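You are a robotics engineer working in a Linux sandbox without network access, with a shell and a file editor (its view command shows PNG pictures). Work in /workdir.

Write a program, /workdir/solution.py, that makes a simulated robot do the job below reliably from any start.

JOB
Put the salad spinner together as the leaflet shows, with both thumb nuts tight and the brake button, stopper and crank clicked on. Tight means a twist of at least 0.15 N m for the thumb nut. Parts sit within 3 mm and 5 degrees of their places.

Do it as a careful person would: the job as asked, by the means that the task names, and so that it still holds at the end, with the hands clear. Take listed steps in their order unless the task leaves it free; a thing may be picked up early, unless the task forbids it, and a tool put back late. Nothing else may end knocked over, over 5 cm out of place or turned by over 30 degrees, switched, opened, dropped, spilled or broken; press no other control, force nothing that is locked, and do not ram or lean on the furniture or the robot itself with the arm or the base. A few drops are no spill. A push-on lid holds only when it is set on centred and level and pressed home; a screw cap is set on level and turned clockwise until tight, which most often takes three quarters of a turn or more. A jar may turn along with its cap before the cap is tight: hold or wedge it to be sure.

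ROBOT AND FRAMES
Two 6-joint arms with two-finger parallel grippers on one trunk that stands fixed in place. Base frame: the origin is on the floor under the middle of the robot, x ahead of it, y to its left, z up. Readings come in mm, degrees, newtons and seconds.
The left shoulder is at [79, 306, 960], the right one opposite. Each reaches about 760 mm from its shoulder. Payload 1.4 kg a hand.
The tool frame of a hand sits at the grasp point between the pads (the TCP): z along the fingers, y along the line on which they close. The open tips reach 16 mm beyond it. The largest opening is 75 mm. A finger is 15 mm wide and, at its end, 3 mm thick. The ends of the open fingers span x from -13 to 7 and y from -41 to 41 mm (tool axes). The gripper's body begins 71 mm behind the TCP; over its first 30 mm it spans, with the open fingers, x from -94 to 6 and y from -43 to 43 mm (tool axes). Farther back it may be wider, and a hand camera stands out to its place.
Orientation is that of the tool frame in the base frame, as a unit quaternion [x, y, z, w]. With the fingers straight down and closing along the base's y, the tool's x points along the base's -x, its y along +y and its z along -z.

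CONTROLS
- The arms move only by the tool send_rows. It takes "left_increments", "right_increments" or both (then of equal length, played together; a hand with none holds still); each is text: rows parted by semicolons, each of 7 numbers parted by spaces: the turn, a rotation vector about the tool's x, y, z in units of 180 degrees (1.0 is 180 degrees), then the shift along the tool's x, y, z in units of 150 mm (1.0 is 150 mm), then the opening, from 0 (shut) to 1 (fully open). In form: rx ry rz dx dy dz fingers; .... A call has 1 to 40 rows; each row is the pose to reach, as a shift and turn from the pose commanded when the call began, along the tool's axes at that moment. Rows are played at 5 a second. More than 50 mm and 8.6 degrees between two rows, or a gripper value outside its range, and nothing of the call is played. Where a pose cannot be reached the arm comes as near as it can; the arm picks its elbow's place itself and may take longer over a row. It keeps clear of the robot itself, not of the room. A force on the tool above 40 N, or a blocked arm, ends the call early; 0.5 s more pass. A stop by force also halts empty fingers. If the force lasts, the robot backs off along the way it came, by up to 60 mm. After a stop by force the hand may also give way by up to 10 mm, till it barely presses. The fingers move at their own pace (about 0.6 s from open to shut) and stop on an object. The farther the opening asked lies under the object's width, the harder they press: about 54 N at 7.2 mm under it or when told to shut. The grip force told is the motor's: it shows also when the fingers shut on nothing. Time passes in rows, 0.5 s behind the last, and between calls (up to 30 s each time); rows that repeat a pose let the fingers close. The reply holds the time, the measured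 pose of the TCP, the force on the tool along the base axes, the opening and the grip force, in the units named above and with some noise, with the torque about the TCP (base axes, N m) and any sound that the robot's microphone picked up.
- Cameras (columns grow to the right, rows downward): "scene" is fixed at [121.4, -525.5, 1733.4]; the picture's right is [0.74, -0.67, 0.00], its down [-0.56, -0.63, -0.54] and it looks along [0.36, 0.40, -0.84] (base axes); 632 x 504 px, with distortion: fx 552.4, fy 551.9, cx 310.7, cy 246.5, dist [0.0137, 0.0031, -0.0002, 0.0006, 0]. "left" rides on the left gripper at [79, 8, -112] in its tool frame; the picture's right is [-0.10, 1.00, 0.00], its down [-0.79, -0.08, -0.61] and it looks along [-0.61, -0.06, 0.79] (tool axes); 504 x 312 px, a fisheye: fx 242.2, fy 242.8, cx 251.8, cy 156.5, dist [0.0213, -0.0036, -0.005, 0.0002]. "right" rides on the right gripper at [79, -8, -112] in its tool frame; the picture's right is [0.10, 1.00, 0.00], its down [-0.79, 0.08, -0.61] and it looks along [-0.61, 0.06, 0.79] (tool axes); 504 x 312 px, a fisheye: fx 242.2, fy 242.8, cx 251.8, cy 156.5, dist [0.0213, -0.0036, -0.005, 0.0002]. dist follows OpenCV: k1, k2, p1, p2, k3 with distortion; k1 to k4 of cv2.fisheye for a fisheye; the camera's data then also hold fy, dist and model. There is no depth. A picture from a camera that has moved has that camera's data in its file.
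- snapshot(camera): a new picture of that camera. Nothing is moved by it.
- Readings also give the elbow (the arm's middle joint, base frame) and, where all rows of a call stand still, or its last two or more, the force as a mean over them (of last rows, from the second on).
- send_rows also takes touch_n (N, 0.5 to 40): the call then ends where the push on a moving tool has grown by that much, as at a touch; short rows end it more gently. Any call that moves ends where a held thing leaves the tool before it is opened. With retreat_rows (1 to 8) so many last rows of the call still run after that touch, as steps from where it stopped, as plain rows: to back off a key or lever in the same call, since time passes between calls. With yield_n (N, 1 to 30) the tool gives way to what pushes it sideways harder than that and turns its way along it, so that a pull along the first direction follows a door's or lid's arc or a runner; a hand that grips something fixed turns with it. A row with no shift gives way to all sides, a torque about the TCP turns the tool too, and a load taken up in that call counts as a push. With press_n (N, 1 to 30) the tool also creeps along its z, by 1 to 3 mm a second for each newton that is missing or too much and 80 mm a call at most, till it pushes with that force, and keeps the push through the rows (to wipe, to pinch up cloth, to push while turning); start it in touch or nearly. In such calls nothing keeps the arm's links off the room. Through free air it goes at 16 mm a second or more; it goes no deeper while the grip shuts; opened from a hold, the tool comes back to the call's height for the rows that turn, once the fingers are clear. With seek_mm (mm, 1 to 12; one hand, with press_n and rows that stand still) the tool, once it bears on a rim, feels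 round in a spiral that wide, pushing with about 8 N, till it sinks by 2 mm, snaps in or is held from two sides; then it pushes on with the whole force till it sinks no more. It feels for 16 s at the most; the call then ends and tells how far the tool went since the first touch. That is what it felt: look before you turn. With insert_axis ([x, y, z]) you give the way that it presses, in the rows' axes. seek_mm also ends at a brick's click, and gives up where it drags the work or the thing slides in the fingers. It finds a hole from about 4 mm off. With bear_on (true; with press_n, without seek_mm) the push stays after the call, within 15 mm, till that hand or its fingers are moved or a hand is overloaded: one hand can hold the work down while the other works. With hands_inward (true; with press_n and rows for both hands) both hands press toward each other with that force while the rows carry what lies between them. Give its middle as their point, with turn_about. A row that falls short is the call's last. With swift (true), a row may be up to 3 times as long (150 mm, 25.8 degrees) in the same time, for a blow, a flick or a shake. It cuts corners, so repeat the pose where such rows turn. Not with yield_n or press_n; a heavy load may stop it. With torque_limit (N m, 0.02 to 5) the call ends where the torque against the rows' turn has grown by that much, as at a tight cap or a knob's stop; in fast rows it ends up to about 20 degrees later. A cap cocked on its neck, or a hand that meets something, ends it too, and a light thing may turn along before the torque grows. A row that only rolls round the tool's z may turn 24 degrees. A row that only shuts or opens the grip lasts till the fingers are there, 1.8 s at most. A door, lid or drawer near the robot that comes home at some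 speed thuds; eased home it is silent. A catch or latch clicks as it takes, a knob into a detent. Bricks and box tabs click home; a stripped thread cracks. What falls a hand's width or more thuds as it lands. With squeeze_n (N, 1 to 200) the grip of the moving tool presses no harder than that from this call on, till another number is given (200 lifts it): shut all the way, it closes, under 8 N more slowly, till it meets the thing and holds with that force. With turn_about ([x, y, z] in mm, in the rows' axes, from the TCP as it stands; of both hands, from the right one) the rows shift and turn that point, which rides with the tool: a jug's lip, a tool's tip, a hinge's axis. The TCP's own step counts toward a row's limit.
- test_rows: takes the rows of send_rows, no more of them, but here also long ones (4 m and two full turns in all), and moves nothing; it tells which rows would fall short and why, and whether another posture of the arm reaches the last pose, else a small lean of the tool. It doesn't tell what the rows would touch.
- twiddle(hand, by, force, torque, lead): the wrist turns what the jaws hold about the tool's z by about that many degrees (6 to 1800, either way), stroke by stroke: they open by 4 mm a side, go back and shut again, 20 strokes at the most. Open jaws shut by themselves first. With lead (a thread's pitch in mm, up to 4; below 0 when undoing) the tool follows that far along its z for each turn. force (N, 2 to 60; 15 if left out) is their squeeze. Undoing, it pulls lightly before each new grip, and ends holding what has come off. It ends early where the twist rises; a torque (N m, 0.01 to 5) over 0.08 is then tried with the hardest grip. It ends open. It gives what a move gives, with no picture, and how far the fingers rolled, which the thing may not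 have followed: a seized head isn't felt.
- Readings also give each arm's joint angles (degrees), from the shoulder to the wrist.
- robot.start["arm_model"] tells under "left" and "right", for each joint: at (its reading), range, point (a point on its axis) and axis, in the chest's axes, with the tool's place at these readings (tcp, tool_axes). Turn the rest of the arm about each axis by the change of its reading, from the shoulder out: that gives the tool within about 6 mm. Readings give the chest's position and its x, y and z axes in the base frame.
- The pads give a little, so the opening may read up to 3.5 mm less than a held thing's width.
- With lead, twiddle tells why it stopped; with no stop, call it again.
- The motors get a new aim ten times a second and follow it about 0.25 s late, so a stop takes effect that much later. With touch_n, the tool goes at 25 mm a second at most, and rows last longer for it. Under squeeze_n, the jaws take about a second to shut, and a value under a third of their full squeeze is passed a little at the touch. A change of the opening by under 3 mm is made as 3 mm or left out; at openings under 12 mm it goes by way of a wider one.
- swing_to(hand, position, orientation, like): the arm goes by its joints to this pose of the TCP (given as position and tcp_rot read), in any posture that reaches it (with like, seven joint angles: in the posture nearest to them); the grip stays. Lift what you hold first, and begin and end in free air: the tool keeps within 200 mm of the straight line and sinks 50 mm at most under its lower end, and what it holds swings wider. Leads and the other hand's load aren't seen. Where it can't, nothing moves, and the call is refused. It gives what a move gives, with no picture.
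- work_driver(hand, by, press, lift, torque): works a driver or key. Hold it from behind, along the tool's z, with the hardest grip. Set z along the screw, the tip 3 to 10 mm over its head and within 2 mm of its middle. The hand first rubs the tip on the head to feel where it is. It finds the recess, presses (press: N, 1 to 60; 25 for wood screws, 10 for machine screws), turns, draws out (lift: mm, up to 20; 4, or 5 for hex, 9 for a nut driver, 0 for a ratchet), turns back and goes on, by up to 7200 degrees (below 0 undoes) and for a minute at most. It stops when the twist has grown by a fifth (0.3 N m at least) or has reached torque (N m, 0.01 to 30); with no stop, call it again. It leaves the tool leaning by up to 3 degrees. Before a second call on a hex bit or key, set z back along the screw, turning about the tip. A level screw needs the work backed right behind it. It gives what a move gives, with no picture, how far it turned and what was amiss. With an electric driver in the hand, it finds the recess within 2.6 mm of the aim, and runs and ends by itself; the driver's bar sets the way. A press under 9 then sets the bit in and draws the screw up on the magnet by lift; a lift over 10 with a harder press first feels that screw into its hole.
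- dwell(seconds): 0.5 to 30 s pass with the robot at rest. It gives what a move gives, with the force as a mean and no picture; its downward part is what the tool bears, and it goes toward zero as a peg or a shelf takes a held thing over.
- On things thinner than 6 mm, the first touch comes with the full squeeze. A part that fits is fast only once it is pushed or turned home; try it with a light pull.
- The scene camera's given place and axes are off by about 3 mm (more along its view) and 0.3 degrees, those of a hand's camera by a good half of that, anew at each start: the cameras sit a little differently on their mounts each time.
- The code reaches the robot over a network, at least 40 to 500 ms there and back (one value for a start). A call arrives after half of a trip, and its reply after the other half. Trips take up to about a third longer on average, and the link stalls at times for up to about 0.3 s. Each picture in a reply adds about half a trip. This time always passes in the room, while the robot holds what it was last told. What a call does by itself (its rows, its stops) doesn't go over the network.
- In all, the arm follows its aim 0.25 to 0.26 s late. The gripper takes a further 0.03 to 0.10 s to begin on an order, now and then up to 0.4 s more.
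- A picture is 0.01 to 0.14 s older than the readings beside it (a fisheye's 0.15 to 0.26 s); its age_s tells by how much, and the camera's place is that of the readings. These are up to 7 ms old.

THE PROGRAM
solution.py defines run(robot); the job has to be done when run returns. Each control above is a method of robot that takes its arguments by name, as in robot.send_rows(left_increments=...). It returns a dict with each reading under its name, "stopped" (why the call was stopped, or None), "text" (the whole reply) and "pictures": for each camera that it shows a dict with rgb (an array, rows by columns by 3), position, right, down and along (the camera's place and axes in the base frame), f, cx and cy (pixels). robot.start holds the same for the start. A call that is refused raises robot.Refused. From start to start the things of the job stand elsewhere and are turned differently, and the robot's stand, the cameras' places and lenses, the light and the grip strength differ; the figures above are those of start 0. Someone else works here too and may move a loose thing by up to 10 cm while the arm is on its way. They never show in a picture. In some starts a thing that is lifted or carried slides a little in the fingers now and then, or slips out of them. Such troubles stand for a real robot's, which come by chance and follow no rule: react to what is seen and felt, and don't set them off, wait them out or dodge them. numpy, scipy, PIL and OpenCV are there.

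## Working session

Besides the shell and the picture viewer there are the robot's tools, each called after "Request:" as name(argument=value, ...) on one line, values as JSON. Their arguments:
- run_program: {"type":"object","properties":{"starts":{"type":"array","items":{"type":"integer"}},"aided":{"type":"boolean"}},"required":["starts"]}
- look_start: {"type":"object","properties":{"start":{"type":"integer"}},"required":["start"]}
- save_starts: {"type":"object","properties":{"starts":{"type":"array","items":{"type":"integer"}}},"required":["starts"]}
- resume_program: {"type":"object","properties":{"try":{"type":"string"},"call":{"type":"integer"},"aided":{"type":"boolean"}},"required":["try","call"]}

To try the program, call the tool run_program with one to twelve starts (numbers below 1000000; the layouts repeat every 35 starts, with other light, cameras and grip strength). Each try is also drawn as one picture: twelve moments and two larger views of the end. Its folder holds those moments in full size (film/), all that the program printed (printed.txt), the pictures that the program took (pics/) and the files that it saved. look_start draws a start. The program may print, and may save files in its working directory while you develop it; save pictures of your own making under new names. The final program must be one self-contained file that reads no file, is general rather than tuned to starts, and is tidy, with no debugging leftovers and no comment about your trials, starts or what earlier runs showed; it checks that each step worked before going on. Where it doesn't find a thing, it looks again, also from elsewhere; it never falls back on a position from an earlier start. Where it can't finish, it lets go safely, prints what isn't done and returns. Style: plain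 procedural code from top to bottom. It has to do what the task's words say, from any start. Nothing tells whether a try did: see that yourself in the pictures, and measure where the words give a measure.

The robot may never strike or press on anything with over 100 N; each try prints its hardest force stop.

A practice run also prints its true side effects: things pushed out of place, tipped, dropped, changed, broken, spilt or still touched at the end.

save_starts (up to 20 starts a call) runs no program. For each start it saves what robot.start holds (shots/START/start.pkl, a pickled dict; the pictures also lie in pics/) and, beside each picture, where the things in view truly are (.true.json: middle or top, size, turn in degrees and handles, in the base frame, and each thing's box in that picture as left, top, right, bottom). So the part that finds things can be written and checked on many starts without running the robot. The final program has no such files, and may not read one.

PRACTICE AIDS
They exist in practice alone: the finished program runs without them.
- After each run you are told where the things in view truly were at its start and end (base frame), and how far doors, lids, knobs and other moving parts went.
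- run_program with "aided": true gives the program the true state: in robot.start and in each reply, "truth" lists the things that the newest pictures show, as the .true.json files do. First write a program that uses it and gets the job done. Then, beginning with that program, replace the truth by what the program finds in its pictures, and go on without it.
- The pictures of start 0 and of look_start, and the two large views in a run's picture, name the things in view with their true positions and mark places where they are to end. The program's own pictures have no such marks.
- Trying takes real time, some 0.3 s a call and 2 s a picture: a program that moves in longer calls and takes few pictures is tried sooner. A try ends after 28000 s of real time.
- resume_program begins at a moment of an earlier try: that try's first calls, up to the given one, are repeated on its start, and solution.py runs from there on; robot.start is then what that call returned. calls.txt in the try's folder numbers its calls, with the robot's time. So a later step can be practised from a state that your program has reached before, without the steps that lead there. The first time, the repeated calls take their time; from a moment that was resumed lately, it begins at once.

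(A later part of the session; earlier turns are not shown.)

```bash
cd /workdir/dev; cat p.py m.py
```

```text
# ---------------------------------------------------------------- the parts

TABLE, TRAY, PEG = 740.0, 744.0, 750.0
WELL, PORT, DRIVE, IDLER, STUDS = (-54.0, 0.0), (36.0, -56.1), (54.0, 0.0), (22.0, 0.0), ((-12.0, 46.0), (-12.0, -46.0))


def mark(radius, height, x=0.0, y=0.0):
    return solid("mark", circle(radius, x, y), height - 1, height, edges="m")


def underside(outline, height):
    """A mark that shows from below."""
    return moved(solid("mark", outline, -height - 1, -height, edges="m"), pose(axes=rot("x", 180)))


def part(solids, colour, seed, area, radius, levels=(TRAY, TABLE), marker=None, bulk=None, falls=()):
    """A model, sought as a patch of colour of about that area around seed. Marker shows how it is turned.

    It takes up that radius around seed, and its origin lies at one of the levels: on a tray, or on the table.
    After a fall it may also rest at one of the tilts in falls.
    """
    bulk = [piece for piece in solids if piece["edges"] != "m"] if bulk is None else bulk
    return {"solids": solids, "colour": colour, "seed": np.array(seed, float), "area": area, "radius": radius,
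            "levels": levels, "marker": marker, "bulk": bulk, "falls": falls}


FORK = [solid("green", rounded_box(-16.7, 16.7, -98.3, -85.5), 80.8, 90, edges="sk"),
        solid("green", rounded_box(9.4, 16.5, -98.5, -89.2), 90, 101, rounded_box(13, 16.6, -98.5, -89.2), "sk"),
        solid("green", rounded_box(-16.5, -9.4, -98.5, -89.2), 90, 101, rounded_box(-16.6, -13, -98.5, -89.2), "sk")]
BASKET_WALL = solid("white", circle(58.4), 0, 67, circle(72.4), "s")
PARTS = {
    "bowl": part([solid("green", circle(10.65), 5.8, 10, edges="s"), solid("green", circle(4), 10, 18, edges="s"),
                  mark(56.1, 1.1), mark(64.1, 1.9), mark(85.6, 90.7)] + FORK,
                 "green", (0, 0, 10), 360, 80, (TABLE, TABLE), ("green", [(x, -92, 88) for x in (-13, -5, 5, 13)]),
                 [solid("hand", circle(70), 0, 91, circle(87), "")] + FORK),
    "basket": part([BASKET_WALL], "white", (0, 0, 36), 11000, 65,
                   bulk=[BASKET_WALL, solid("white", circle(11), 60, 95, edges="")]),
    "lid": part([solid("green", circle(87.6), -0.3, 0, edges="s"),
                 solid("white", rounded_box(-9.9, 9.9, -100.1, -83.2), -3.2, 1.1, edges="s"),
                 solid("green", circle(10.8, *WELL), 0, 17.1, edges="o"), mark(6.85, 17.1, *WELL),
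                 solid("green", circle(11.35, *PORT), 0, 7.4, edges="o"), mark(8.3, 7.4, *PORT), mark(5, 0)]
                + [solid("steel", circle(2.7, *stud), 0, 15.2, edges="s") for stud in STUDS]
                + [solid("steel", circle(1.9, *pin), 0, 9.9, edges="s") for pin in (DRIVE, IDLER)],
                "green lime", (0, 0, 0), 17000, 95, (TRAY + 10.4, TABLE + 10.4),
                ("white", [(x, y, 1) for x in (-5, 0, 5) for y in (-96, -90)])),
    "drive gear": part([solid("white", circle(22.2), 0.3, 10, edges="to"), solid("white", circle(4.1), 10, 31.7, edges="s"),
                        underside(circle(21), 0), underside(circle(2.3), 0)],
                       "white", (0, 0, 8), 1500, 23, (PEG, TABLE), falls=(0, 134)),
    "idler gear": part([solid("blue", circle(10.05), 0.1, 9.9), mark(2.88, 9.9), underside(circle(2.88), 0.1)],
                       "blue", (0, 0, 5), 340, 12, (PEG, TABLE), falls=(0, 90)),
    "pinion": part([solid("yellow", circle(12.0), 0.3, 10), mark(4.1, 10), underside(circle(4.1), 0.3)],
                   "yellow", (0, 0, 5), 470, 13, (PEG, TABLE), falls=(0, 90)),
    "cover": part([solid("lime", rounded_box(-25.8, 79.8, -27.8, 27.8, 5.8, 17.4), 1, 17.5, edges="s"),
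                   solid("lime", rounded_box(-21.9, -2.1, -56, 56), 1, 4.8, edges="s"), mark(4.87, 17.5, *DRIVE),
                   underside(rounded_box(-23.6, 77.6, -25.6, 25.6, 3.6, 15.2), 0)]
                  + [mark(3.3, 4.8, *stud) for stud in STUDS] + [underside(circle(3.3, *stud), 0) for stud in STUDS],
                  "lime", (22, 0, 11), 6300, 45, falls=(180,),
                  marker=("lime", [(72, 0, 17), (66, 20, 17), (66, -20, 17), (-6, 50, 5), (-18, 50, 5), (-6, -50, 5), (-18, -50, 5)])),
    "first nut": part([solid("black", circle(12.15), 17.8, 27.7, edges="s"), solid("black", circle(7.15), 1.3, 17.8, edges="s"),
                       underside(circle(2.8), 0)], "black", (0, 0, 19), 600, 20, falls=(73, 90, 180)),
    "spring": part([solid("wire", circle(6.5), 0, 26, edges="s")], "wire", (0, 0, 13), 300, 7, falls=(90,)),
    "button": part([solid("red", circle(14.05), 0.8, 21.2), underside(circle(11.3), 0.3)], "red", (0, 0, 11), 850, 15, falls=(90, 180)),
    "stopper": part([solid("orange", circle(10.7), 8, 19.9, edges="s"), solid("orange", circle(7.7), 0.3, 8, edges="s"),
                     underside(circle(7.2), 0)], "orange", (0, 0, 14), 440, 12, falls=(90, 180)),
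    "crank": part([solid("white", circle(26.2), 1.2, 12), solid("lime", circle(6.2, 18, 0), 13.4, 34.9, edges="s")],
                  "white", (0, 0, 8), 1800, 27, marker=("lime", [(18, 0, 18), (18, 0, 25), (18, 0, 32)]), falls=(149,)),
}
PARTS["lid"]["bulk"][0] = solid("green", circle(87.6), -11, -4, edges="")
PARTS["second nut"] = PARTS["first nut"]
# With the basket in it, the clear bowl is known by the basket's wall.
FILLED_BOWL = {"solids": [solid("white", circle(58.4), 10, 77, circle(72.4), "s"), mark(85.6, 90.7)] + FORK, "colour": "white",
               "seed": np.array([0.0, 0.0, 46.0]), "area": 11000, "bulk": PARTS["bowl"]["bulk"] + [solid("white", circle(11), 70, 105, edges="")]}
LARGE = ("bowl", "basket", "lid", "cover")

# Where each thing at rest was last seen, by name; the names of those that are put together; and maps of the table.
THINGS, ASSEMBLY, GROUND = {}, ["bowl"], {}
# The solids of the parts that are fast on the lid, in its axes: they help to see how it lies.
JOINED = {}
CHANCE = np.random.default_rng(0)
GRID = np.stack(np.meshgrid(np.arange(150, 850, 5.0), np.arange(-700, 700, 5.0), TABLE + 2, indexing="ij"), -1)[:, :, 0]


def ground_at(kind, point):
    cell = np.clip(np.round((point[:2] - GRID[0, 0, :2]) / 5).astype(int), 0, np.array(GRID.shape[:2]) - 1)
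    return GROUND[kind][cell[0], cell[1]]


def upright(T, height=None):
    return pose(T[:3, 3] if height is None else np.r_[T[:2, 3], height], rot("z", bearing(T[:3, 0])))


def tilt_of(T):
    return math.degrees(math.acos(np.clip(T[2, 2], -1, 1)))


def fallen(T):
    return tilt_of(T) > 40


def middle_of(name, T):
    return apply(T, PARTS[name]["seed"])


def foot_of(name, T):
    return min(apply(T, piece["corners"])[:, 2].min() for piece in PARTS[name]["bulk"])


def resting(name, point, tilt, turn):
    """The pose of a part whose middle is over a point of the ground, with its x raised by tilt and then turned so far."""
    T = pose(axes=rot("z", turn) @ rot("y", -tilt)) @ pose(-PARTS[name]["seed"])
    return shifted(T, point - UP * foot_of(name, T))


def note_place(name, T):
    """Records where a thing is. What is put together with it goes along."""
    if name in ASSEMBLY or tilt_of(T) < 4:
        T = upright(T)
        if name in THINGS and not PARTS[name]["marker"] and not fallen(THINGS[name]):
            T = pose(T[:3, 3], THINGS[name][:3, :3])
    if name == "bowl" and name in THINGS and abs(difference(T, THINGS[name])[5]) < 4:
        T = upright(pose(T[:3, 3], (T + THINGS[name])[:3, :3]))
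    if name in ASSEMBLY and name in THINGS:
        change = T @ inverse(THINGS[name])
        THINGS.update({other: change @ THINGS[other] for other in ASSEMBLY})
    THINGS[name] = T


# ---------------------------------------------------------------- moving the arms

FRICTION = np.array([0.35, 1.45, 1.0, 0.7, 0.6, 0.6])
STIFFNESS = np.radians([80.0, 80.0, 80.0, 10.0, 10.0, 10.0])
SHAKE, WRIST = FRICTION * [1, 1, 1, -1, 1, -1], np.array([0, 0, 0, 1, 1, 1])
CRUISE = TABLE + 185.0
HAND_CORNERS = [(x, side * y, z) for side in (-1, 1) for x, y, z in ((10, 62, -71), (-94, 62, -71), (110, 35, -88), (110, 35, -130))]

# An arm's errors: six joint offsets, the shift and turn of its camera, the shoulder's give, and the shift of its
# TCP in a middle posture, where the offsets act by these levers.
ERROR_SPREAD = np.r_[1.0, 1.0, 1.2, [2.7] * 3, [1.6] * 3, [0.2] * 3, 0.05, [2.5] * 3]
LEVERS = jacobian("left", solve_joints("left", pose([400, 300, 850], DOWN)))[:3]
ARMS = {}


class Trouble(Exception):
    """A step went otherwise than planned."""


def new_arm(reply, hand):
    return {"errors": np.zeros(16), "calibrated": False, "sag": np.array([0, 0.17, 0.17, 0, 0, 0]), "reply": reply,
            "command": joints_of(reply, hand), "stopped": False, "opening": 1.0, "heard": "", "held": None}


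def joint_errors(errors, q):
    load = 8.4 * np.sin(np.radians(q[..., 1:2])) + 3.5 * np.sin(np.radians(q[..., 1:2] + q[..., 2:3] + 76)) - 6.0
    return errors[:6] + (0.06 + errors[12]) * load * np.eye(6)[1]


def true_tool(hand, q, errors=None):
    errors = ARMS[hand]["errors"] if errors is None else errors
    return shifted(forward(hand, q + joint_errors(errors, q)), errors[13:] - LEVERS @ errors[:6])


def readings_at(hand, T):
    """The joint readings that truly put the TCP at a pose, or at each of an array of poses; NaN near a joint's limit."""
    errors = ARMS[hand]["errors"]
    q = solve_joints(hand, shifted(T, LEVERS @ errors[:6] - errors[13:]))
    q = q - joint_errors(errors, q)
    return np.where(np.all((q > JOINT_LOW + 2) & (q < JOINT_HIGH - 2) & (q[..., 2:3] > -66), -1, keepdims=True), q, np.nan)


def joints_for(hand, T):
    """The joint readings for a pose of the TCP, or None if it is out of reach or near the robot's own body."""
    q = readings_at(hand, T)
    if np.isnan(q[0]) or (T[0, 3] < 240 and T[2, 3] < 880):
        return None
    corners = apply(forward(hand, q), HAND_CORNERS)
    if np.any((corners[:, 0] < 172) & (corners[:, 2] < 860)) or np.hypot(*(corners - ARM_BASE[hand])[:, :2].T).min() < 85:
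        return None
    return q


def read_joints(hand):
    """The joint readings, refined by the finer reading of the TCP's position."""
    reply = ARMS[hand]["reply"]
    q = joints_of(reply, hand)
    levers = jacobian(hand, q)[:3]
    return q + levers.T @ np.linalg.solve(levers @ levers.T + 10 * np.eye(3), reply[hand + "_position"] - forward(hand, q)[:3, 3])


def aim(hand):
    return true_tool(hand, ARMS[hand]["command"])


def rows_text(steps, opening):
    return "; ".join(" ".join("%.7f" % v for v in (*turn_vector(D[:3, :3]) / 180, *D[:3, 3] / 150, opening)) for D in steps)


def play(robot, hand, rows):
    """Runs the arm through rows of joint angles."""
    arm = ARMS[hand]
    fine = [arm["command"]]
    for q in rows:
        step = difference(forward(hand, q), forward(hand, fine[-1]))
        count = int(max(np.linalg.norm(step[:3]) / 49, np.linalg.norm(step[3:]) / 8.4)) + 1
        fine += list(np.linspace(fine[-1], q, count + 1)[1:])
    for first in range(1, len(fine), 40):
        origin, batch = inverse(forward(hand, arm["command"])), fine[first:first + 40]
        text = rows_text([origin @ forward(hand, q) for q in batch], arm["opening"])
        arm["reply"] = robot.send_rows(**{hand + "_increments": text})
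        arm["command"] = batch[-1]
        arm["heard"] += str(arm["reply"].get("heard") or "")
        robot.note(cmd=arm["command"], hand=hand)  #D
        if arm["reply"]["stopped"] or "out of reach" in arm["reply"]["text"]:
            arm["command"], arm["stopped"] = read_joints(hand), True
            raise Trouble("the %s arm was stopped: %s" % (hand, arm["reply"]["stopped"] or "out of reach"))


def swing(robot, hand, q):
    """Goes to joint angles from any commanded pose."""
    T = forward(hand, q)
    ARMS[hand]["reply"] = reply = robot.swing_to(hand=hand, position=T[:3, 3].tolist(),
                                                 orientation=Rotation.from_matrix(T[:3, :3]).as_quat().tolist())
    ARMS[hand]["command"], ARMS[hand]["stopped"] = q, bool(reply["stopped"])
    if reply["stopped"]:
        ARMS[hand]["command"] = read_joints(hand)
        raise Trouble("the %s arm was stopped: %s" % (hand, reply["stopped"]))


def straight(hand, A, B):
    """Joint angles along the straight way from one pose of the TCP to another."""
    step = difference(B, A)
    count = int(max(np.linalg.norm(step[:3]) / 15, np.linalg.norm(step[3:]) / 5)) + 1
    way = [joints_for(hand, nudged(A, step * (k + 1) / count)) for k in range(count)]
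    if way[-1] is None:
        raise Trouble("the %s arm can't reach its aim" % hand)
    return [q for q in way if q is not None]


def paced(hand, way, pace=32.0):
    """Rows along a way of joint angles that starts at the commanded ones, easing in and out."""
    way = np.array([ARMS[hand]["command"]] + list(way))
    steps = [difference(forward(hand, b), forward(hand, a)) for a, b in zip(way, way[1:])]
    marks = np.cumsum([0] + [1e-6 + max(np.linalg.norm(s[:3]), 5 * np.linalg.norm(s[3:])) / pace for s in steps])
    count = int(marks[-1]) + 3
    speed = np.minimum(np.minimum(np.arange(1, count + 1), np.arange(count, 0, -1)), 3)
    return [np.array([np.interp(s, marks, angles) for angles in way.T]) for s in np.cumsum(speed) / speed.sum() * marks[-1]]


def raised(hand, T, height):
    """T brought up to a height; drawn toward the arm's base and tilted outward as far as the reach there asks for."""
    T = shifted(T, UP * max(0.0, height - T[2, 3]))
    inward, sideways, _ = rot("z", bearing(ARM_BASE[hand] - T[:3, 3])).T
    return next((P for P in (nudged(T, k * np.r_[5 * inward, 1.2 * sideways]) for k in range(30)) if joints_for(hand, P) is not None), T)


def way_up(hand, T, height):
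    """Joint angles from T up to a height, as straight and as far as the arm's reach allows."""
    levels = np.linspace(T[2, 3], height, int((height - T[2, 3]) / 12) + 2)[1:] if height > T[2, 3] else []
    return [q for q in (joints_for(hand, raised(hand, T, level)) for level in levels) if q is not None]


def way_over(hand, T, height):
    """Up to a height, across, and down to T."""
    rise = [ARMS[hand]["command"]] + way_up(hand, aim(hand), height)
    fall = way_up(hand, T, height)[::-1] + straight(hand, T, T)
    return rise[1:] + list(np.linspace(rise[-1], fall[0], 9)[1:]) + fall[1:]


def leading(hand, rows):
    """The rows with each joint led by its friction, so that the arm doesn't trail them."""
    steps = np.diff([ARMS[hand]["command"]] + rows, axis=0)
    lead, led = np.zeros(6), []
    for q, step in zip(rows, steps):
        lead = np.clip(lead + 4 * step, -0.85 * FRICTION, 0.85 * FRICTION)
        led.append(q + lead)
    return led + led[-1:] + rows[-1:]


def settling(q, joints=1, size=1.6, count=12):
    """Rows that shake the joints ever less about q, so that friction leaves them close to it."""
    sizes = np.linspace(size, 0.7, count) * (-1) ** np.arange(count)
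    return [q + SHAKE * joints * sizes[0] / 2] + [q + SHAKE * joints * size for size in np.repeat(sizes, 2)[1:]] + [q]


def travel(robot, hand, T, height=CRUISE):
    play(robot, hand, leading(hand, paced(hand, way_over(hand, T, height))))


def move(robot, hand, T, pace=20.0):
    play(robot, hand, leading(hand, paced(hand, straight(hand, aim(hand), T), pace)))


def arrive(robot, hand, goal, tolerance=1.3):
    """Settles the arm on joint angles that it is near to."""
    arm = ARMS[hand]
    for attempt in range(6):
        play(robot, hand, settling(goal - arm["sag"], size=1.5, count=10))
        miss = read_joints(hand) - goal
        arm["sag"] = arm["sag"] + miss * [0.3, 0.6, 0.6, 0.3, 0.3, 0.3]
        print('    arrive',(jacobian(hand, goal)[:3] @ miss).round(1))  #D
        if np.linalg.norm(jacobian(hand, goal)[:3] @ miss * [1, 1, 0.7]) < tolerance * max(1, attempt):
            break


def finger_gap(hand):
    return ARMS[hand]["reply"][hand + "_finger_gap"]


def set_fingers(robot, hand, width, rows=4):
    ARMS[hand]["opening"] = min(1.0, width / 75.0)
    play(robot, hand, [ARMS[hand]["command"]] * rows)


def lift(robot, hand, height, pace=10.0):
    way = way_up(hand, aim(hand), aim(hand)[2, 3] + height)
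    if way:
        play(robot, hand, leading(hand, paced(hand, way, pace)))


def rest_pose(hand):
    return pose([270.0, ARM_BASE[hand][1] * 1.25, TABLE + 250], DOWN)
```

```bash
cd /workdir/dev; cat v.py g.py
```

```text
# ---------------------------------------------------------------- looking

def camera_mount(side):
    u, _, vt = np.linalg.svd([[side * 0.0975, -0.7868, -0.6094], [0.9952, side * 0.077, side * 0.06], [0, -0.6123, 0.7906]])
    return pose([79.0, -7.9 * side, -112.3], u @ vt)


MOUNT = {"left": camera_mount(-1), "right": camera_mount(1)}


def true_mount(hand, errors=None):
    return nudged(np.eye(4), (ARMS[hand]["errors"] if errors is None else errors)[6:12]) @ MOUNT[hand]


def pose_view(view):
    """Sets the view's camera and the gripper in front of it by what is known of the arm's errors."""
    hand = view["side"]
    view["tool"] = true_tool(hand, view["joints"])
    view["camera"] = view["tool"] @ true_mount(hand)
    tool = inverse(true_mount(hand))
    view["hand"] = [(FINGERS[s], tool @ pose([0, s * view["gap"] / 2, 0])) for s in (-1, 1)] + [(PALM, tool)]
    return view


def look(robot, hand):
    picture = robot.snapshot(camera=hand)["pictures"][hand]
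    joints = solve_joints(hand, camera_pose(picture) @ inverse(MOUNT[hand]))
    return pose_view({"picture": picture, "image": balanced(picture["rgb"]), "side": hand, "gap": finger_gap(hand),
                      "joints": read_joints(hand) if np.isnan(joints).any() else joints})


def pixel_lines(view):
    """For each pixel: its sight line in the base's axes, and whether the gripper leaves it free."""
    if "free" not in view:
        height, width = view["image"].shape[:2]
        view["lines"] = sight_lines(view["picture"], np.stack(np.meshgrid(np.arange(width), np.arange(height)), -1))
        coarse = view["lines"][1::3, 1::3]
        hidden = (first_hits(view["hand"], coarse.reshape(-1, 3))[2] >= 0).reshape(coarse.shape[:2])
        hidden = cv2.resize(ndimage.binary_dilation(hidden).astype(np.uint8), (width, height), interpolation=cv2.INTER_NEAREST)
        view["free"] = (hidden == 0) & (view["lines"][..., 2] > 0.5)
    return view["lines"] @ view["camera"][:3, :3].T, view["free"]


def colour_map(view, colour):
    if colour not in view:
        smooth = cv2.GaussianBlur(view["image"], (0, 0), 0.8)
        values = grey_specks(view["image"]) if colour == "wire" else np.max([likeness(name, smooth) for name in colour.split()], 0)
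        view[colour] = values.astype(np.float32)
    return view[colour]


def map_at(view, values, points):
    """A map of the picture, read at points of the room; zero outside the picture."""
    pixels = project(view["picture"], apply(inverse(view["camera"]), points))
    return ndimage.map_coordinates(values, [pixels[..., 1], pixels[..., 0]], order=1)


def patches(view, colour, height):
    """Patches of a colour: where each would lie at that height, and its area as the camera faces it."""
    lines, free = pixel_lines(view)
    mask = (colour_map(view, colour) > 0.5) & free & (lines[..., 2] < -0.3)
    labels, count = ndimage.label(mask)
    reach = (height - view["camera"][2, 3]) / lines[mask][:, 2]
    points, areas = view["camera"][:3, 3] + reach[:, None] * lines[mask], (reach / view["picture"]["f"]) ** 2
    total = np.bincount(labels[mask], areas, count + 1)[1:]
    middles = np.column_stack([np.bincount(labels[mask], areas * points[:, k], count + 1)[1:] for k in range(3)])
    return list(zip(middles / np.maximum(total, 1e-9)[:, None], total))


def hiding(view, name, guess):
    """The other things that may hide the named one at guess, with their poses in the camera's axes."""
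    eye, held = inverse(view["camera"]), ARMS[view["side"]]["held"]
    inside = name in THINGS and "bowl" in THINGS and apart(THINGS[name], THINGS["bowl"]) < 80
    along = eye @ guess @ inverse(THINGS[name]) if name in ASSEMBLY and name in THINGS else eye
    others = [(FORK if other == "bowl" and inside else PARTS[other]["bulk"], (along if other in ASSEMBLY else eye) @ T)
              for other, T in THINGS.items() if other != name and not (name == "lid" and other in JOINED)]
    return others + ([(PARTS[held["name"]]["bulk"], eye @ view["tool"] @ held["place"])] if held else [])


def leeway(view, name, guess, shift):
    """How far a fit may take a thing from its guess."""
    turn = 8 if PARTS[name]["marker"] or 40 < tilt_of(guess) < 170 else 0.01
    if not ARMS[view["side"]]["calibrated"]:
        return [25, 25, 20, 5, 5, 1.5 * turn]
    return [shift, shift] + ([4.0, 1.0, 1.0] if name in LARGE else [0.01] * 3) + [turn]


def sighting(view, name, guess, shift, reaches):
    """Fits one thing near a guess: its pose, the covariance of that, and how well the picture bears it out."""
    eye = inverse(view["camera"])
    solids = sum(JOINED.values() if name == "lid" else [], PARTS[name]["solids"])
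    spread = leeway(view, name, guess, shift)
    x, covariance, quality, key = fit(view, solids, lambda x: eye @ nudged(guess, x), spread, reaches, hiding(view, name, guess))
    if len(key) >= 12 and key.mean() < 0.35:
        quality = 0.0
    if name == "bowl" and key.sum() < 8:
        x[5] = 0.0
    return {"pose": nudged(guess, x), "covariance": covariance, "quality": quality, "key": key, "view": view, "name": name}


def turned_guesses(view, name, point):
    """The likeliest poses of a thing whose patch of colour lies at point."""
    model = PARTS[name]
    if not model["marker"]:
        return [pose(point - model["seed"])]
    colour, spots = model["marker"]
    slack = np.linspace(-16, 16, 9) * (name in LARGE) * (0.5 if name == "bowl" and ARMS[view["side"]]["calibrated"] else 1)
    shifts = np.array([(x, y, 0) for x in slack for y in slack])
    turns = np.arange(0, 360, 4)
    points = np.array([(spots - model["seed"]) @ rot("z", turn).T for turn in turns])[:, None] + shifts[None, :, None] + point
    scores = map_at(view, colour_map(view, colour), points).mean(2)
    beside = round(600 / np.linalg.norm(spots - model["seed"], axis=1).mean())
    scores -= 0.4 * (np.roll(scores, beside, 0) + np.roll(scores, -beside, 0))
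    scores *= 1 - np.linalg.norm(shifts, axis=1) / 80
    best = scores.max(1)
    peaks = np.flatnonzero((best == ndimage.maximum_filter1d(best, 11, mode="wrap")) & (best > max(0.3, 0.6 * best.max())))
    return [pose(point + shifts[scores[k].argmax()], rot("z", turns[k])) @ pose(-model["seed"])
            for k in sorted(peaks, key=lambda k: -best[k])[:3]]


def fallen_guesses(view, name, point):
    """The poses that a fall may have left a part in, if its patch of colour lies at point."""
    ground, line, guesses = TRAY if ground_at("tray", point) else TABLE, point - view["camera"][:3, 3], []
    for tilt in PARTS[name]["falls"]:
        height = middle_of(name, resting(name, UP * ground, tilt, 0))[2]
        under = np.r_[(point + line * (height - point[2]) / line[2])[:2], ground]
        turns = [bearing(line) + CHANCE.uniform(-40, 40)] if tilt % 180 == 0 and name not in LARGE else range(0, 360, 20)
        guesses += [resting(name, under, tilt, turn) for turn in turns]
    return guesses


def stands_free(name, point):
    """Whether a thing could stand at point: on the table or a tray, and not where another thing is."""
    others = [other for other in THINGS if other != name and not (name in ASSEMBLY and other in ASSEMBLY)]
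    return (170 < point[0] < 800 and (not GROUND or name in LARGE or ground_at("known", point))
            and all(math.dist(point[:2], apply(THINGS[other], PARTS[other]["seed"])[:2]) > PARTS[other]["radius"] for other in others))


def search_picture(view, name):
    """All sightings of a thing that a picture offers, the best first."""
    model, eye, found = PARTS[name], view["camera"][:3, 3], []
    levels = [THINGS[name][2, 3]] * 2 if name in ASSEMBLY[1:] else model["levels"]
    for point, area in patches(view, model["colour"], levels[0] + model["seed"][2]):
        if GROUND and not ground_at("tray", point):
            point = point + (point - eye) * (levels[1] - levels[0]) / (point - eye)[2]
        if 0.35 < area / model["area"] < 2.0 and math.dist(point, eye) < (560 if name in LARGE else 420) and stands_free(name, point):
            loose = "front" in GROUND and name not in ASSEMBLY
            for guess in turned_guesses(view, name, point) + (fallen_guesses(view, name, point) if loose else []):
                seen = sighting(view, name, guess, 12, (20, 14, 9, 5, 3, 2, 2) if name in LARGE else (6, 4, 3, 2, 2))
                if seen["quality"] > 0.6 and (name != "bowl" or seen["key"].sum() >= max(12, 0.5 * len(seen["key"]))):
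                    found.append(seen)
    return sorted(found, key=lambda seen: -seen["quality"])


def marker_shows(seen):
    if not PARTS[seen["name"]]["marker"] or seen["name"] in ASSEMBLY:
        return True
    colour, spots = PARTS[seen["name"]]["marker"]
    return map_at(seen["view"], colour_map(seen["view"], colour), apply(seen["pose"], spots)).mean() > 0.3


def sight(view, name):
    """A sighting of a thing: where it was, else anywhere in the picture. None where it doesn't show."""
    found = []
    if name in THINGS:
        reaches = (10, 6, 3, 2, 2) if ARMS[view["side"]]["calibrated"] else (20, 14, 9, 5, 3, 2, 2)
        found.append(sighting(view, name, THINGS[name], 6, reaches))
        if found[0]["quality"] > (0.65 if name in LARGE else 0.5) and marker_shows(found[0]):
            return found[0]
    found += search_picture(view, name)
    return max((seen for seen in found if seen["quality"] > 0.6), key=lambda seen: seen["quality"], default=None)


# ---------------------------------------------------------------- finding the arms' errors

def placed(seen, errors=None):
    """Where a sighting puts its thing, given the arm's errors."""
    hand = seen["view"]["side"]
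    return true_tool(hand, seen["view"]["joints"], errors) @ true_mount(hand, errors) @ seen["in camera"]


def spells_of_rest(sightings, jump):
    """Groups the sightings of each thing; a new group begins where the thing seems to have been moved."""
    groups = []
    for name in sorted({seen["name"] for seen in sightings}):
        last = None
        for seen in [seen for seen in sightings if seen["name"] == name]:
            point = placed(seen)[:2, 3]
            if last is None or np.linalg.norm(point - last) > jump:
                groups.append([])
            groups[-1].append(seen)
            last = point
    return groups


def calibrate(sightings):
    """Finds the errors of both arms from sightings of large things that stand level at known heights."""
    for jump, scale in ((math.inf, 8.0), (40.0, 5.0), (14.0, 3.0), (10.0, 3.0)):
        groups = spells_of_rest(sightings, jump)
        errors = np.r_[ARMS["left"]["errors"], ARMS["right"]["errors"], np.zeros(3 * len(groups))]
        firmness = np.r_[ERROR_SPREAD, ERROR_SPREAD, np.full(3 * len(groups), 100.0)] ** -2
        information, gradient = np.diag(firmness), firmness * errors
        for k, group in enumerate(groups):
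            name, poses = group[0]["name"], [placed(seen) for seen in group]
            THINGS[name] = upright(pose(np.median([T[:3, 3] for T in poses], 0), np.median([T[:3, :3] for T in poses], 0)),
                                   PARTS[name]["levels"][0])
            for seen, T in zip(group, poses):
                hand, kept = seen["view"]["side"], 6 if PARTS[name]["marker"] else 5
                noise = seen["covariance"] + np.diag([0.7, 0.7, 0.7, 0.15, 0.15, 0.15]) ** 2
                whiten = np.linalg.inv(np.linalg.cholesky(noise[:kept, :kept]))
                slopes, first = np.zeros((6, len(errors))), 0 if hand == "left" else 16
                slopes[:, first:first + 16] = np.column_stack(
                    [difference(placed(seen, ARMS[hand]["errors"] + 0.01 * unit), T) / 0.01 for unit in np.eye(16)])
                slopes[[0, 1, 5], 32 + 3 * k + np.arange(3)] = -1
                error, slopes = whiten @ difference(T, THINGS[name])[:kept], whiten @ slopes[:kept]
                seen["misfit"] = np.linalg.norm(error)
                trust = 1 / (1 + (seen["misfit"] / scale) ** 2)
                information, gradient = information + trust * slopes.T @ slopes, gradient + trust * slopes.T @ error
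        errors = errors - np.linalg.solve(information, gradient)
        ARMS["left"]["errors"], ARMS["right"]["errors"] = errors[:16], errors[16:32]


# ---------------------------------------------------------------- choosing poses

def surface_points(corners, spacing):
    """Points along all lines between the corners of a convex piece that lie on its surface."""
    corners = np.array(corners, float)
    pairs = {tuple(sorted((face[k], face[k - 1]))) for face in ConvexHull(corners).simplices for k in range(3)}
    return np.vstack([np.linspace(corners[a], corners[b], int(np.linalg.norm(corners[a] - corners[b]) / spacing) + 2) for a, b in pairs])


FINGER_POINTS = np.vstack([
    surface_points([(7, 0, 16), (7, 3, 16), (-4, 0, 16), (-4, 3, 16), (9, 0, -4), (9, 7, -4), (-24, 0, -4), (-24, 5, -4)], 5),
    surface_points([(9, 0, -4), (9, 7, -4), (-24, 0, -4), (10, 24, -53), (10, 24, -70), (-94, 0, -70), (-94, 12, -70)], 12)])
BODY_POINTS = np.vstack([surface_points([(x, y, z) for x in (-94, 10) for y in (-46, 46) for z in (-71, -130)], 15),
                         surface_points([(x, y, z) for x in (10, 105) for y in (-30, 30) for z in (-92, -135)], 15)])


def clearance(T, width, ignored=()):
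    """How far the hand at T, opened so wide, stays from all known things; its upper parts count as 8 mm nearer."""
    finger = FINGER_POINTS + (0, width / 2, 0)
    points = np.vstack([finger, finger * (1, -1, 1), BODY_POINTS])
    margins = np.clip(-points[:, 2] / 6, 0, 8)
    points = apply(T, points)
    least = min(30.0, (points[:, 2] - margins)[margins > 0].min() - TRAY)
    for name, place in THINGS.items():
        if name not in ignored:
            local = apply(inverse(place), points)
            for piece in PARTS[name]["bulk"]:
                near = np.all((local > piece["corners"].min(0) - 38) & (local < piece["corners"].max(0) + 38), 1)
                if near.any():
                    least = min(least, ((local[near] @ piece["normals"].T - piece["offsets"]).max(1) - margins[near]).min())
    return least


def strain(hand, T):
    """For a pose or an array of poses: a cost that grows as the arm nears its limits, and is infinite beyond them."""
    q = readings_at(hand, T)
    room = np.minimum(q - JOINT_LOW, JOINT_HIGH - q)
    cost = (np.maximum(0, -35 - q[..., 2]) / 10) ** 2 + np.sum((np.maximum(0, 20 - room) / 8) ** 2, -1)
    cost = cost + (np.maximum(0, 265 - T[..., 0, 3]) / 5) ** 2 * (T[..., 2, 3] < 880)
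    return np.nan_to_num(cost + (q[..., 4] / 40) ** 2 + (q[..., 5] / 90) ** 2, nan=math.inf)


def in_plain_view(eye, point, ignored):
    line = (point - eye) / np.linalg.norm(point - eye)
    scene = [(PARTS[name]["bulk"], shifted(T, -eye)) for name, T in THINGS.items() if name not in ignored]
    return first_hits(scene, line[None])[0][0] > np.linalg.norm(point - eye) - 25


def viewpoint(hand, point, turn=0.0, tilt=10.0, distance=220.0, ignored=()):
    """A pose of the hand that shows point above the fingers: turned so far from the arm's own way, if it can be."""
    ahead, poses, costs = bearing(point - ARM_BASE[hand]), [], []
    for more_turn in (0, -15, 15, -30, 30, -50, 50, -75, 75):
        for lean in range(-10, 45, 10):
            axes = hand_axes(ahead + turn + more_turn, lean)
            for rise in (15, 21, 27):
                for farther in (0, 30, 60, 100, 150):
                    poses.append(pose(point - axes @ (rot("y", -rise) @ UP * (distance + farther) + MOUNT[hand][:3, 3]), axes))
                    costs.append((more_turn / 15) ** 2 + ((lean - tilt) / 12) ** 2 + ((rise - 19) / 6) ** 2 + (farther / 35) ** 2)
    for k in np.argsort(costs + strain(hand, np.array(poses)) / 2):
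        T = poses[k]
        if T[0, 3] > 190 and T[2, 3] > TABLE + 55 and joints_for(hand, T) is not None:
            if clearance(T, 75) > 18 and in_plain_view((T @ MOUNT[hand])[:3, 3], point, ignored):
                return T
    raise Trouble("the %s hand finds no place to look from" % hand)


def other_hand(hand):
    return "left" if hand == "right" else "right"


def park(robot, hand):
    if np.linalg.norm((aim(hand) - rest_pose(hand))[:3, 3]) > 40:
        travel(robot, hand, rest_pose(hand))


def go(robot, hand, T):
    """Travels to T by the lowest way that is clear, with the other hand out of the way."""
    park(robot, other_hand(hand))
    height = CRUISE
    if ARMS[hand]["held"] is None and apart(aim(hand), T) < 150:
        width, least = 75 * ARMS[hand]["opening"], min(aim(hand)[2, 3], T[2, 3])
        needed = min(15.0, clearance(aim(hand), width) - 1, clearance(T, width) - 1)
        height = next((level for level in np.arange(least, CRUISE, 35.0)
                       if all(clearance(true_tool(hand, q), width) > needed for q in way_over(hand, T, level))), CRUISE)
    travel(robot, hand, T, height)
```

```bash
cd /workdir/dev; cat h.py
```

```text
# ---------------------------------------------------------------- handling

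def grip(point, width, turns=None, slack=22.0, lean=0.0, cost=0.0):
    """The fingertips go down to point, either side of a part so wide; turns lists the headings that suit it."""
    return {"point": np.array(point, float), "width": width, "turns": turns, "slack": slack, "lean": lean, "cost": cost}


FINGERTIPS = np.array([[7.0, 0.0, 16.0], [-4.0, 0.0, 16.0]])
GRIPS = {
    "bowl": [grip(rot("z", way) @ (83.5, 0, 74), 3, [way + 90 * side], 26, 10 * side) for way in range(-60, 241, 20) for side in (-1, 1)],
    "basket": [grip((0, 0, 55), 21)],
    "lid": [grip(WELL + (3,), 21.6)],
    "pinion": [grip((0, 0, 3), 21, range(30, 360, 60))],
    "idler gear": [grip((0, 0, 3), 19)],
    "drive gear": [grip((0, 0, 16), 8.4)],
    "cover": [grip((x, 0, 5), 55.6, (0, 180)) for x in (20, 35, 50)]
    + [grip((-12, 44 * side, 1.5), 19.8, [-90 * side], cost=8.0) for side in (-1, 1)],
    "first nut": [grip((0, 0, 18), 24.3)],
    "second nut": [grip((0, 0, 18), 24.3)],
    "spring": [grip((0, 0, 15), 12)],
    "button": [grip((0, 0, 9), 28, slack=16)],
    "stopper": [grip((0, 0, 10), 21.4, slack=18)],
    "crank": [grip((0, 0, 3), 52.4, slack=13)],
}


def headroom(name):
    """How far a part is taken straight up or down."""
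    return 90.0 if name == "basket" else 50.0


def grip_pose(point, axes):
    return pose(point - np.r_[10 * axes[:2, 2], (FINGERTIPS @ axes[2]).min()], axes)


def reach_cost(hand, name, T):
    return strain(hand, T) + strain(hand, shifted(T, UP * headroom(name))) / 2


def crowding(hand, T, width, ignored):
    return math.inf if joints_for(hand, T) is None else max(0.0, 7 - clearance(T, width, ignored)) ** 2 / 2


def grip_options(hand, name):
    """The ways for a hand to take a part where it stands: their costs, their grips and the TCP's poses on the part."""
    T, options = THINGS[name], []
    for choice in GRIPS[name]:
        point = apply(T, choice["point"])
        free = bearing(point - ARM_BASE[hand]) + np.arange(-90, 91, 15)
        for heading in free if choice["turns"] is None else bearing(T[:3, 0]) + np.array(choice["turns"]):
            for tilt in (-8, 0, 8, 16, 24, 32, 40):
                tool = grip_pose(point, hand_axes(heading, tilt, choice["lean"]))
                cost = choice["cost"] + (tilt / 16) ** 2 + reach_cost(hand, name, tool) + 3 * (name in SIDE[other_hand(hand)])
                if cost < 40:
                    options.append((cost + crowding(hand, tool, choice["width"] + choice["slack"] - 6, [name]), choice, inverse(T) @ tool))
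    return [option for option in options if option[0] < 60]


def carry_costs(hand, name, options, goals):
    """The cost of each of an array of goals with each way to grip."""
    holds = np.array([option[2] for option in options]).reshape(-1, 4, 4)
    return [option[0] for option in options] + reach_cost(hand, name, goals[..., None, :, :] @ holds)


def plan_carry(name, goals, extra=0.0):
    """The best hand, grip and goal for a part; extra is a further cost of each goal."""
    best = {"cost": math.inf}
    for hand in ARMS:
        options = grip_options(hand, name)
        bounds = carry_costs(hand, name, options, goals) + np.reshape(extra, (-1, 1))
        for k, option in zip(*np.unravel_index(np.argsort(bounds, None)[:300], bounds.shape)):
            if bounds[k, option] >= best["cost"]:
                break
            _, choice, hold = options[option]
            cost = bounds[k, option] + crowding(hand, goals[k] @ hold, choice["width"] + 8, [name, "bowl", "basket", "lid"])
            if cost < best["cost"] and (name != "bowl" or bowl_way(hand, THINGS[name], goals[k], hold)):
                best = {"cost": cost, "hand": hand, "grip": choice, "hold": hold, "goal": goals[k]}
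    if best["cost"] == math.inf:
        raise Trouble("neither hand can take the %s to its place" % name)
    print('plan',name,best['hand'],'cost %.1f'%best['cost'],'grip',best['grip']['point'],'q',joints_for(best['hand'],THINGS[name]@best['hold']).round(),joints_for(best['hand'],best['goal']@best['hold']).round(),'tilt %.0f'%np.degrees(np.arccos(-best['hold'][2,2])))  #D
    return best


def bowl_way(hand, start, goal, hold):
    """Joint angles that take the lifted bowl straight to goal, turning it about its middle; None if there are none."""
    step = difference(goal, start)
    for turn in (step[5], step[5] - math.copysign(360, step[5])):
        way = [joints_for(hand, shifted(nudged(start, share * np.r_[step[:5], turn]), UP * headroom("bowl")) @ hold)
               for share in np.linspace(0, 1, 16)]
        if all(q is not None for q in way) and np.abs(np.diff(way, axis=0)).max() < 40:
            return way
    return None


def in_hand(hand):
    """The pose of the held part in the tool's axes; for an empty hand, that of the TCP."""
    return ARMS[hand]["held"]["place"] if ARMS[hand]["held"] else np.eye(4)


def held_pose(hand):
    return true_tool(hand, read_joints(hand)) @ in_hand(hand)


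def in_grip(hand):
    return abs(finger_gap(hand) - ARMS[hand]["held"]["width"]) < 5


def see_held(view):
    """Measures how the part sits in the hand."""
    held = ARMS[view["side"]]["held"]
    name, guess, eye = held["name"], view["tool"] @ held["place"], view["camera"]
    if not in_grip(view["side"]):
        raise Trouble("the %s isn't in the grip" % name)
    line = guess[:3, 3] - eye[:3, 3]
    across = np.cross(line, UP) / np.linalg.norm(np.cross(line, UP))
    ways = np.column_stack([across, np.cross(across, line) / np.linalg.norm(line), line / np.linalg.norm(line)])
    spread = [2, 2, 2 if PARTS[name]["radius"] > 25 else 0.01, 1.5, 1.5, 4 if PARTS[name]["marker"] else 0.01]
    x, _, quality, _ = fit(view, PARTS[name]["solids"], lambda x: inverse(eye) @ nudged(guess, np.r_[ways @ x[:3], x[3:]]),
                           spread, (6, 4, 3, 2, 2), [])
    if quality > 0.4:
        held["place"] = inverse(view["tool"]) @ nudged(guess, np.r_[ways @ x[:3], x[3:]])
    print('  held',name,'q%.2f'%quality,x.round(1),'gap',finger_gap(view['side']),error(name,view['tool']@held['place']))  #D


def pushing(hand, q, force):
    """The aim that makes the arm, resting at q, push down with that force."""
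    return q - np.degrees(jacobian(hand, q)[2]) / 1000 * force / STIFFNESS


def relax(robot, hand):
    play(robot, hand, [read_joints(hand) - ARMS[hand]["sag"]] * 3)


def release(robot, hand):
    arm = ARMS[hand]
    relax(robot, hand)
    name = arm["held"]["name"]
    THINGS[name], arm["held"] = upright(held_pose(hand)), None
    set_fingers(robot, hand, max(finger_gap(hand), 10) + 12)
    lift(robot, hand, 45)


def press(robot, hand, goal, force, sink=0.0, count=6):
    """Takes the held part so much farther down toward goal and pushes there, shaking off the joints' friction.

    Returns how far above goal the part ends.
    """
    arm = ARMS[hand]
    T = shifted(goal, UP * (held_pose(hand)[2, 3] - goal[2, 3] - sink)) @ inverse(in_hand(hand))
    last = pushing(hand, straight(hand, T, T)[0] - arm["sag"], force)
    shares = np.minimum(1.0, np.arange(1, 2 * count + 1) / count)
    shakes = np.repeat(np.linspace(1.3, 0.9, count) * (-1) ** np.arange(count), 2)
    play(robot, hand, [arm["command"] + share * (last - arm["command"]) + shake * SHAKE
                       for share, shake in zip(shares, shakes)] + [last] * 2)
    print('    press',force,'%.1f'%sink,difference(held_pose(hand),goal).round(1),'F',arm['reply'][hand+'_force'],arm['heard'])  #D
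    return held_pose(hand)[2, 3] - goal[2, 3]


def rub(robot, hand, goal, radius, turn):
    """Bears down lightly and takes the held part round over goal, then turns it to and fro, so that it drops in."""
    over = shifted(goal, UP * (held_pose(hand)[2, 3] - goal[2, 3] - 2))
    way = [shifted(over, rot("z", angle)[:, 0] * radius * min(1, angle / 120, (840 - angle) / 120)) for angle in range(30, 841, 30)]
    way += [over @ pose(axes=rot("z", turn * math.sin(angle))) for angle in np.linspace(0, 2 * math.pi, 25)[1:] if turn]
    way = [T @ inverse(in_hand(hand)) for T in way]
    play(robot, hand, leading(hand, [pushing(hand, straight(hand, T, T)[0] - ARMS[hand]["sag"], 2) for T in way]))
    print('    rub',turn,difference(held_pose(hand),goal).round(1))  #D


def line_up(robot, hand, goal, height=7.0):
    """Brings the held part to where a turn of the shoulder alone lowers it on to goal; returns the rise for one degree."""
    arm, place = ARMS[hand], in_hand(hand)
    T = goal @ inverse(place)
    q = straight(hand, T, T)[0]
    q[1] += height / jacobian(hand, q)[2, 1]
    move(robot, hand, true_tool(hand, q), 12.0)
    if arm["held"] or np.linalg.norm(jacobian(hand, q)[:3] @ (read_joints(hand) - q)) > 4:
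        arrive(robot, hand, q, 3.0)
    for attempt in range(4):
        now = read_joints(hand)
        here = true_tool(hand, now) @ place
        levers = np.column_stack([difference(true_tool(hand, now + 0.01 * unit) @ place, here) / 0.01 for unit in np.eye(6)])
        miss = difference(goal, here)
        step = np.linalg.solve(levers[np.ix_([0, 1, 2, 5], [1, 3, 4, 5])], miss[[0, 1, 2, 5]])
        off = miss[:2] - levers[:2, 1] * miss[2] / levers[2, 1]
        print('    off',off.round(2),miss[2:].round(1))  #D
        if np.linalg.norm(off) < (0.7 if arm["held"] else 1.2) + 0.15 * attempt or attempt == 3:
            return levers[2, 1]
        play(robot, hand, settling(np.r_[arm["command"][:3], now[3:] + step[1:]], WRIST, 1.4, 8))


def lower(robot, hand, goal, beyond=0.0):
    """Lines up over goal and lets the shoulder sink, till the part is at goal or so far beyond it, or bears on something."""
    arm, lever = ARMS[hand], line_up(robot, hand, goal)
    for _ in range(5):
        rest, shoulder = held_pose(hand)[2, 3] - goal[2, 3] + beyond, read_joints(hand)[1]
        lead, q = arm["command"][1] - shoulder, arm["command"].copy()
        if (rest < 1.2 and (beyond or rest > -1.8)) or lead > FRICTION[1] + 0.9:
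            break
        q[1] = max(q[1], shoulder + 0.6 * FRICTION[1]) - rest / lever
        start = arm["command"] - np.eye(6)[1] * (2 * lead + 2.2) * (rest < 0)
        play(robot, hand, [start] * 3 * int(rest < 0) + list(np.linspace(start, q, 5)[1:]) + [q])
    print('  lowered',_,difference(held_pose(hand),goal).round(1),ARMS[hand]['reply'][hand+'_force'])  #D


def push_down(robot, hand, goal, forces):
    """Works the held part down toward goal, with the next of the forces whenever it sticks. Returns its height over goal."""
    height = held_pose(hand)[2, 3] - goal[2, 3]
    for force in forces:
        last = math.inf
        while last - height > 1.5 and height > -6:
            last, height = height, press(robot, hand, goal, force, np.clip(height, 0, 4) if force < 3 else 0.0)
    return height


def pick(robot, name, plan):
    hand, choice, planned = plan["hand"], plan["grip"], THINGS[name]
    arm = ARMS[hand]
    arm["opening"] = min(1.0, (choice["width"] + choice["slack"]) / 75)
    for height in (50, 25):
        go(robot, hand, shifted(THINGS[name] @ plan["hold"], UP * height))
        view = look(robot, hand)
        seen = sight(view, name)
        if seen:
            print('  pick look',name,'q%.2f'%seen['quality'],difference(seen['pose'],THINGS[name]).round(1),error(name,seen['pose']))  #D
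            note_place(name, seen["pose"])
        if seen is None or apart(THINGS[name], planned) > 15:
            raise Trouble("the %s isn't where it was" % name)
        if name not in LARGE:
            # A picture tells little of how far off a small part is, so that much is kept from the look before.
            line = (THINGS[name] - view["camera"])[:3, 3]
            THINGS[name] = shifted(THINGS[name], line * (line @ (planned - THINGS[name])[:3, 3]) / (line @ line))
    lower(robot, hand, THINGS[name] @ plan["hold"])
    set_fingers(robot, hand, 0, 6)
    origin = THINGS.pop(name)
    arm["held"] = {"name": name, "place": inverse(held_pose(hand)) @ origin, "width": choice["width"], "origin": origin}
    if not in_grip(hand):
        raise Trouble("the grip on the %s is wrong" % name)
    lift(robot, hand, headroom(name), 8.0)
    see_held(look(robot, hand))


def set_down(robot, hand, goal):
    """Stands the held part on the table or a tray."""
    name, T = ARMS[hand]["held"]["name"], goal @ inverse(in_hand(hand))
    go(robot, hand, shifted(T, UP * headroom(name)))
    move(robot, hand, shifted(T, UP * 8), 8.0)
    push_down(robot, hand, goal, (0, 2))
    release(robot, hand)
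    THINGS[name] = upright(THINGS[name], goal[2, 3])


def free_spot(hand):
    """Where to stand the held part for a while: on bare table within easy reach, else where it came from."""
    held = ARMS[hand]["held"]
    model = PARTS[held["name"]]
    others = [(apply(T, PARTS[name]["seed"])[:2], PARTS[name]["radius"]) for name, T in THINGS.items()]
    goals = np.array([pose(np.r_[point[:2], model["levels"][1]], rot("z", turn)) for point in GRID[::4, ::4].reshape(-1, 3)
                      if held["name"] not in LARGE and ground_at("room", point) > model["radius"] + 15 and point[0] > GROUND["front"]
                      and all(math.dist(point[:2], middle) > radius + 70 for middle, radius in others)
                      for turn in range(0, 360, 30)]).reshape(-1, 4, 4)
    tools = goals @ inverse(held["place"])
    costs = reach_cost(hand, held["name"], tools) + (np.linalg.norm(goals[:, :2, 3] - ARM_BASE[hand][:2], axis=1) / 200) ** 2
    return next((goals[k] for k in np.argsort(costs)[:200]
                 if costs[k] < 40 and crowding(hand, tools[k], held["width"] + 22, ()) == 0), held["origin"])
```

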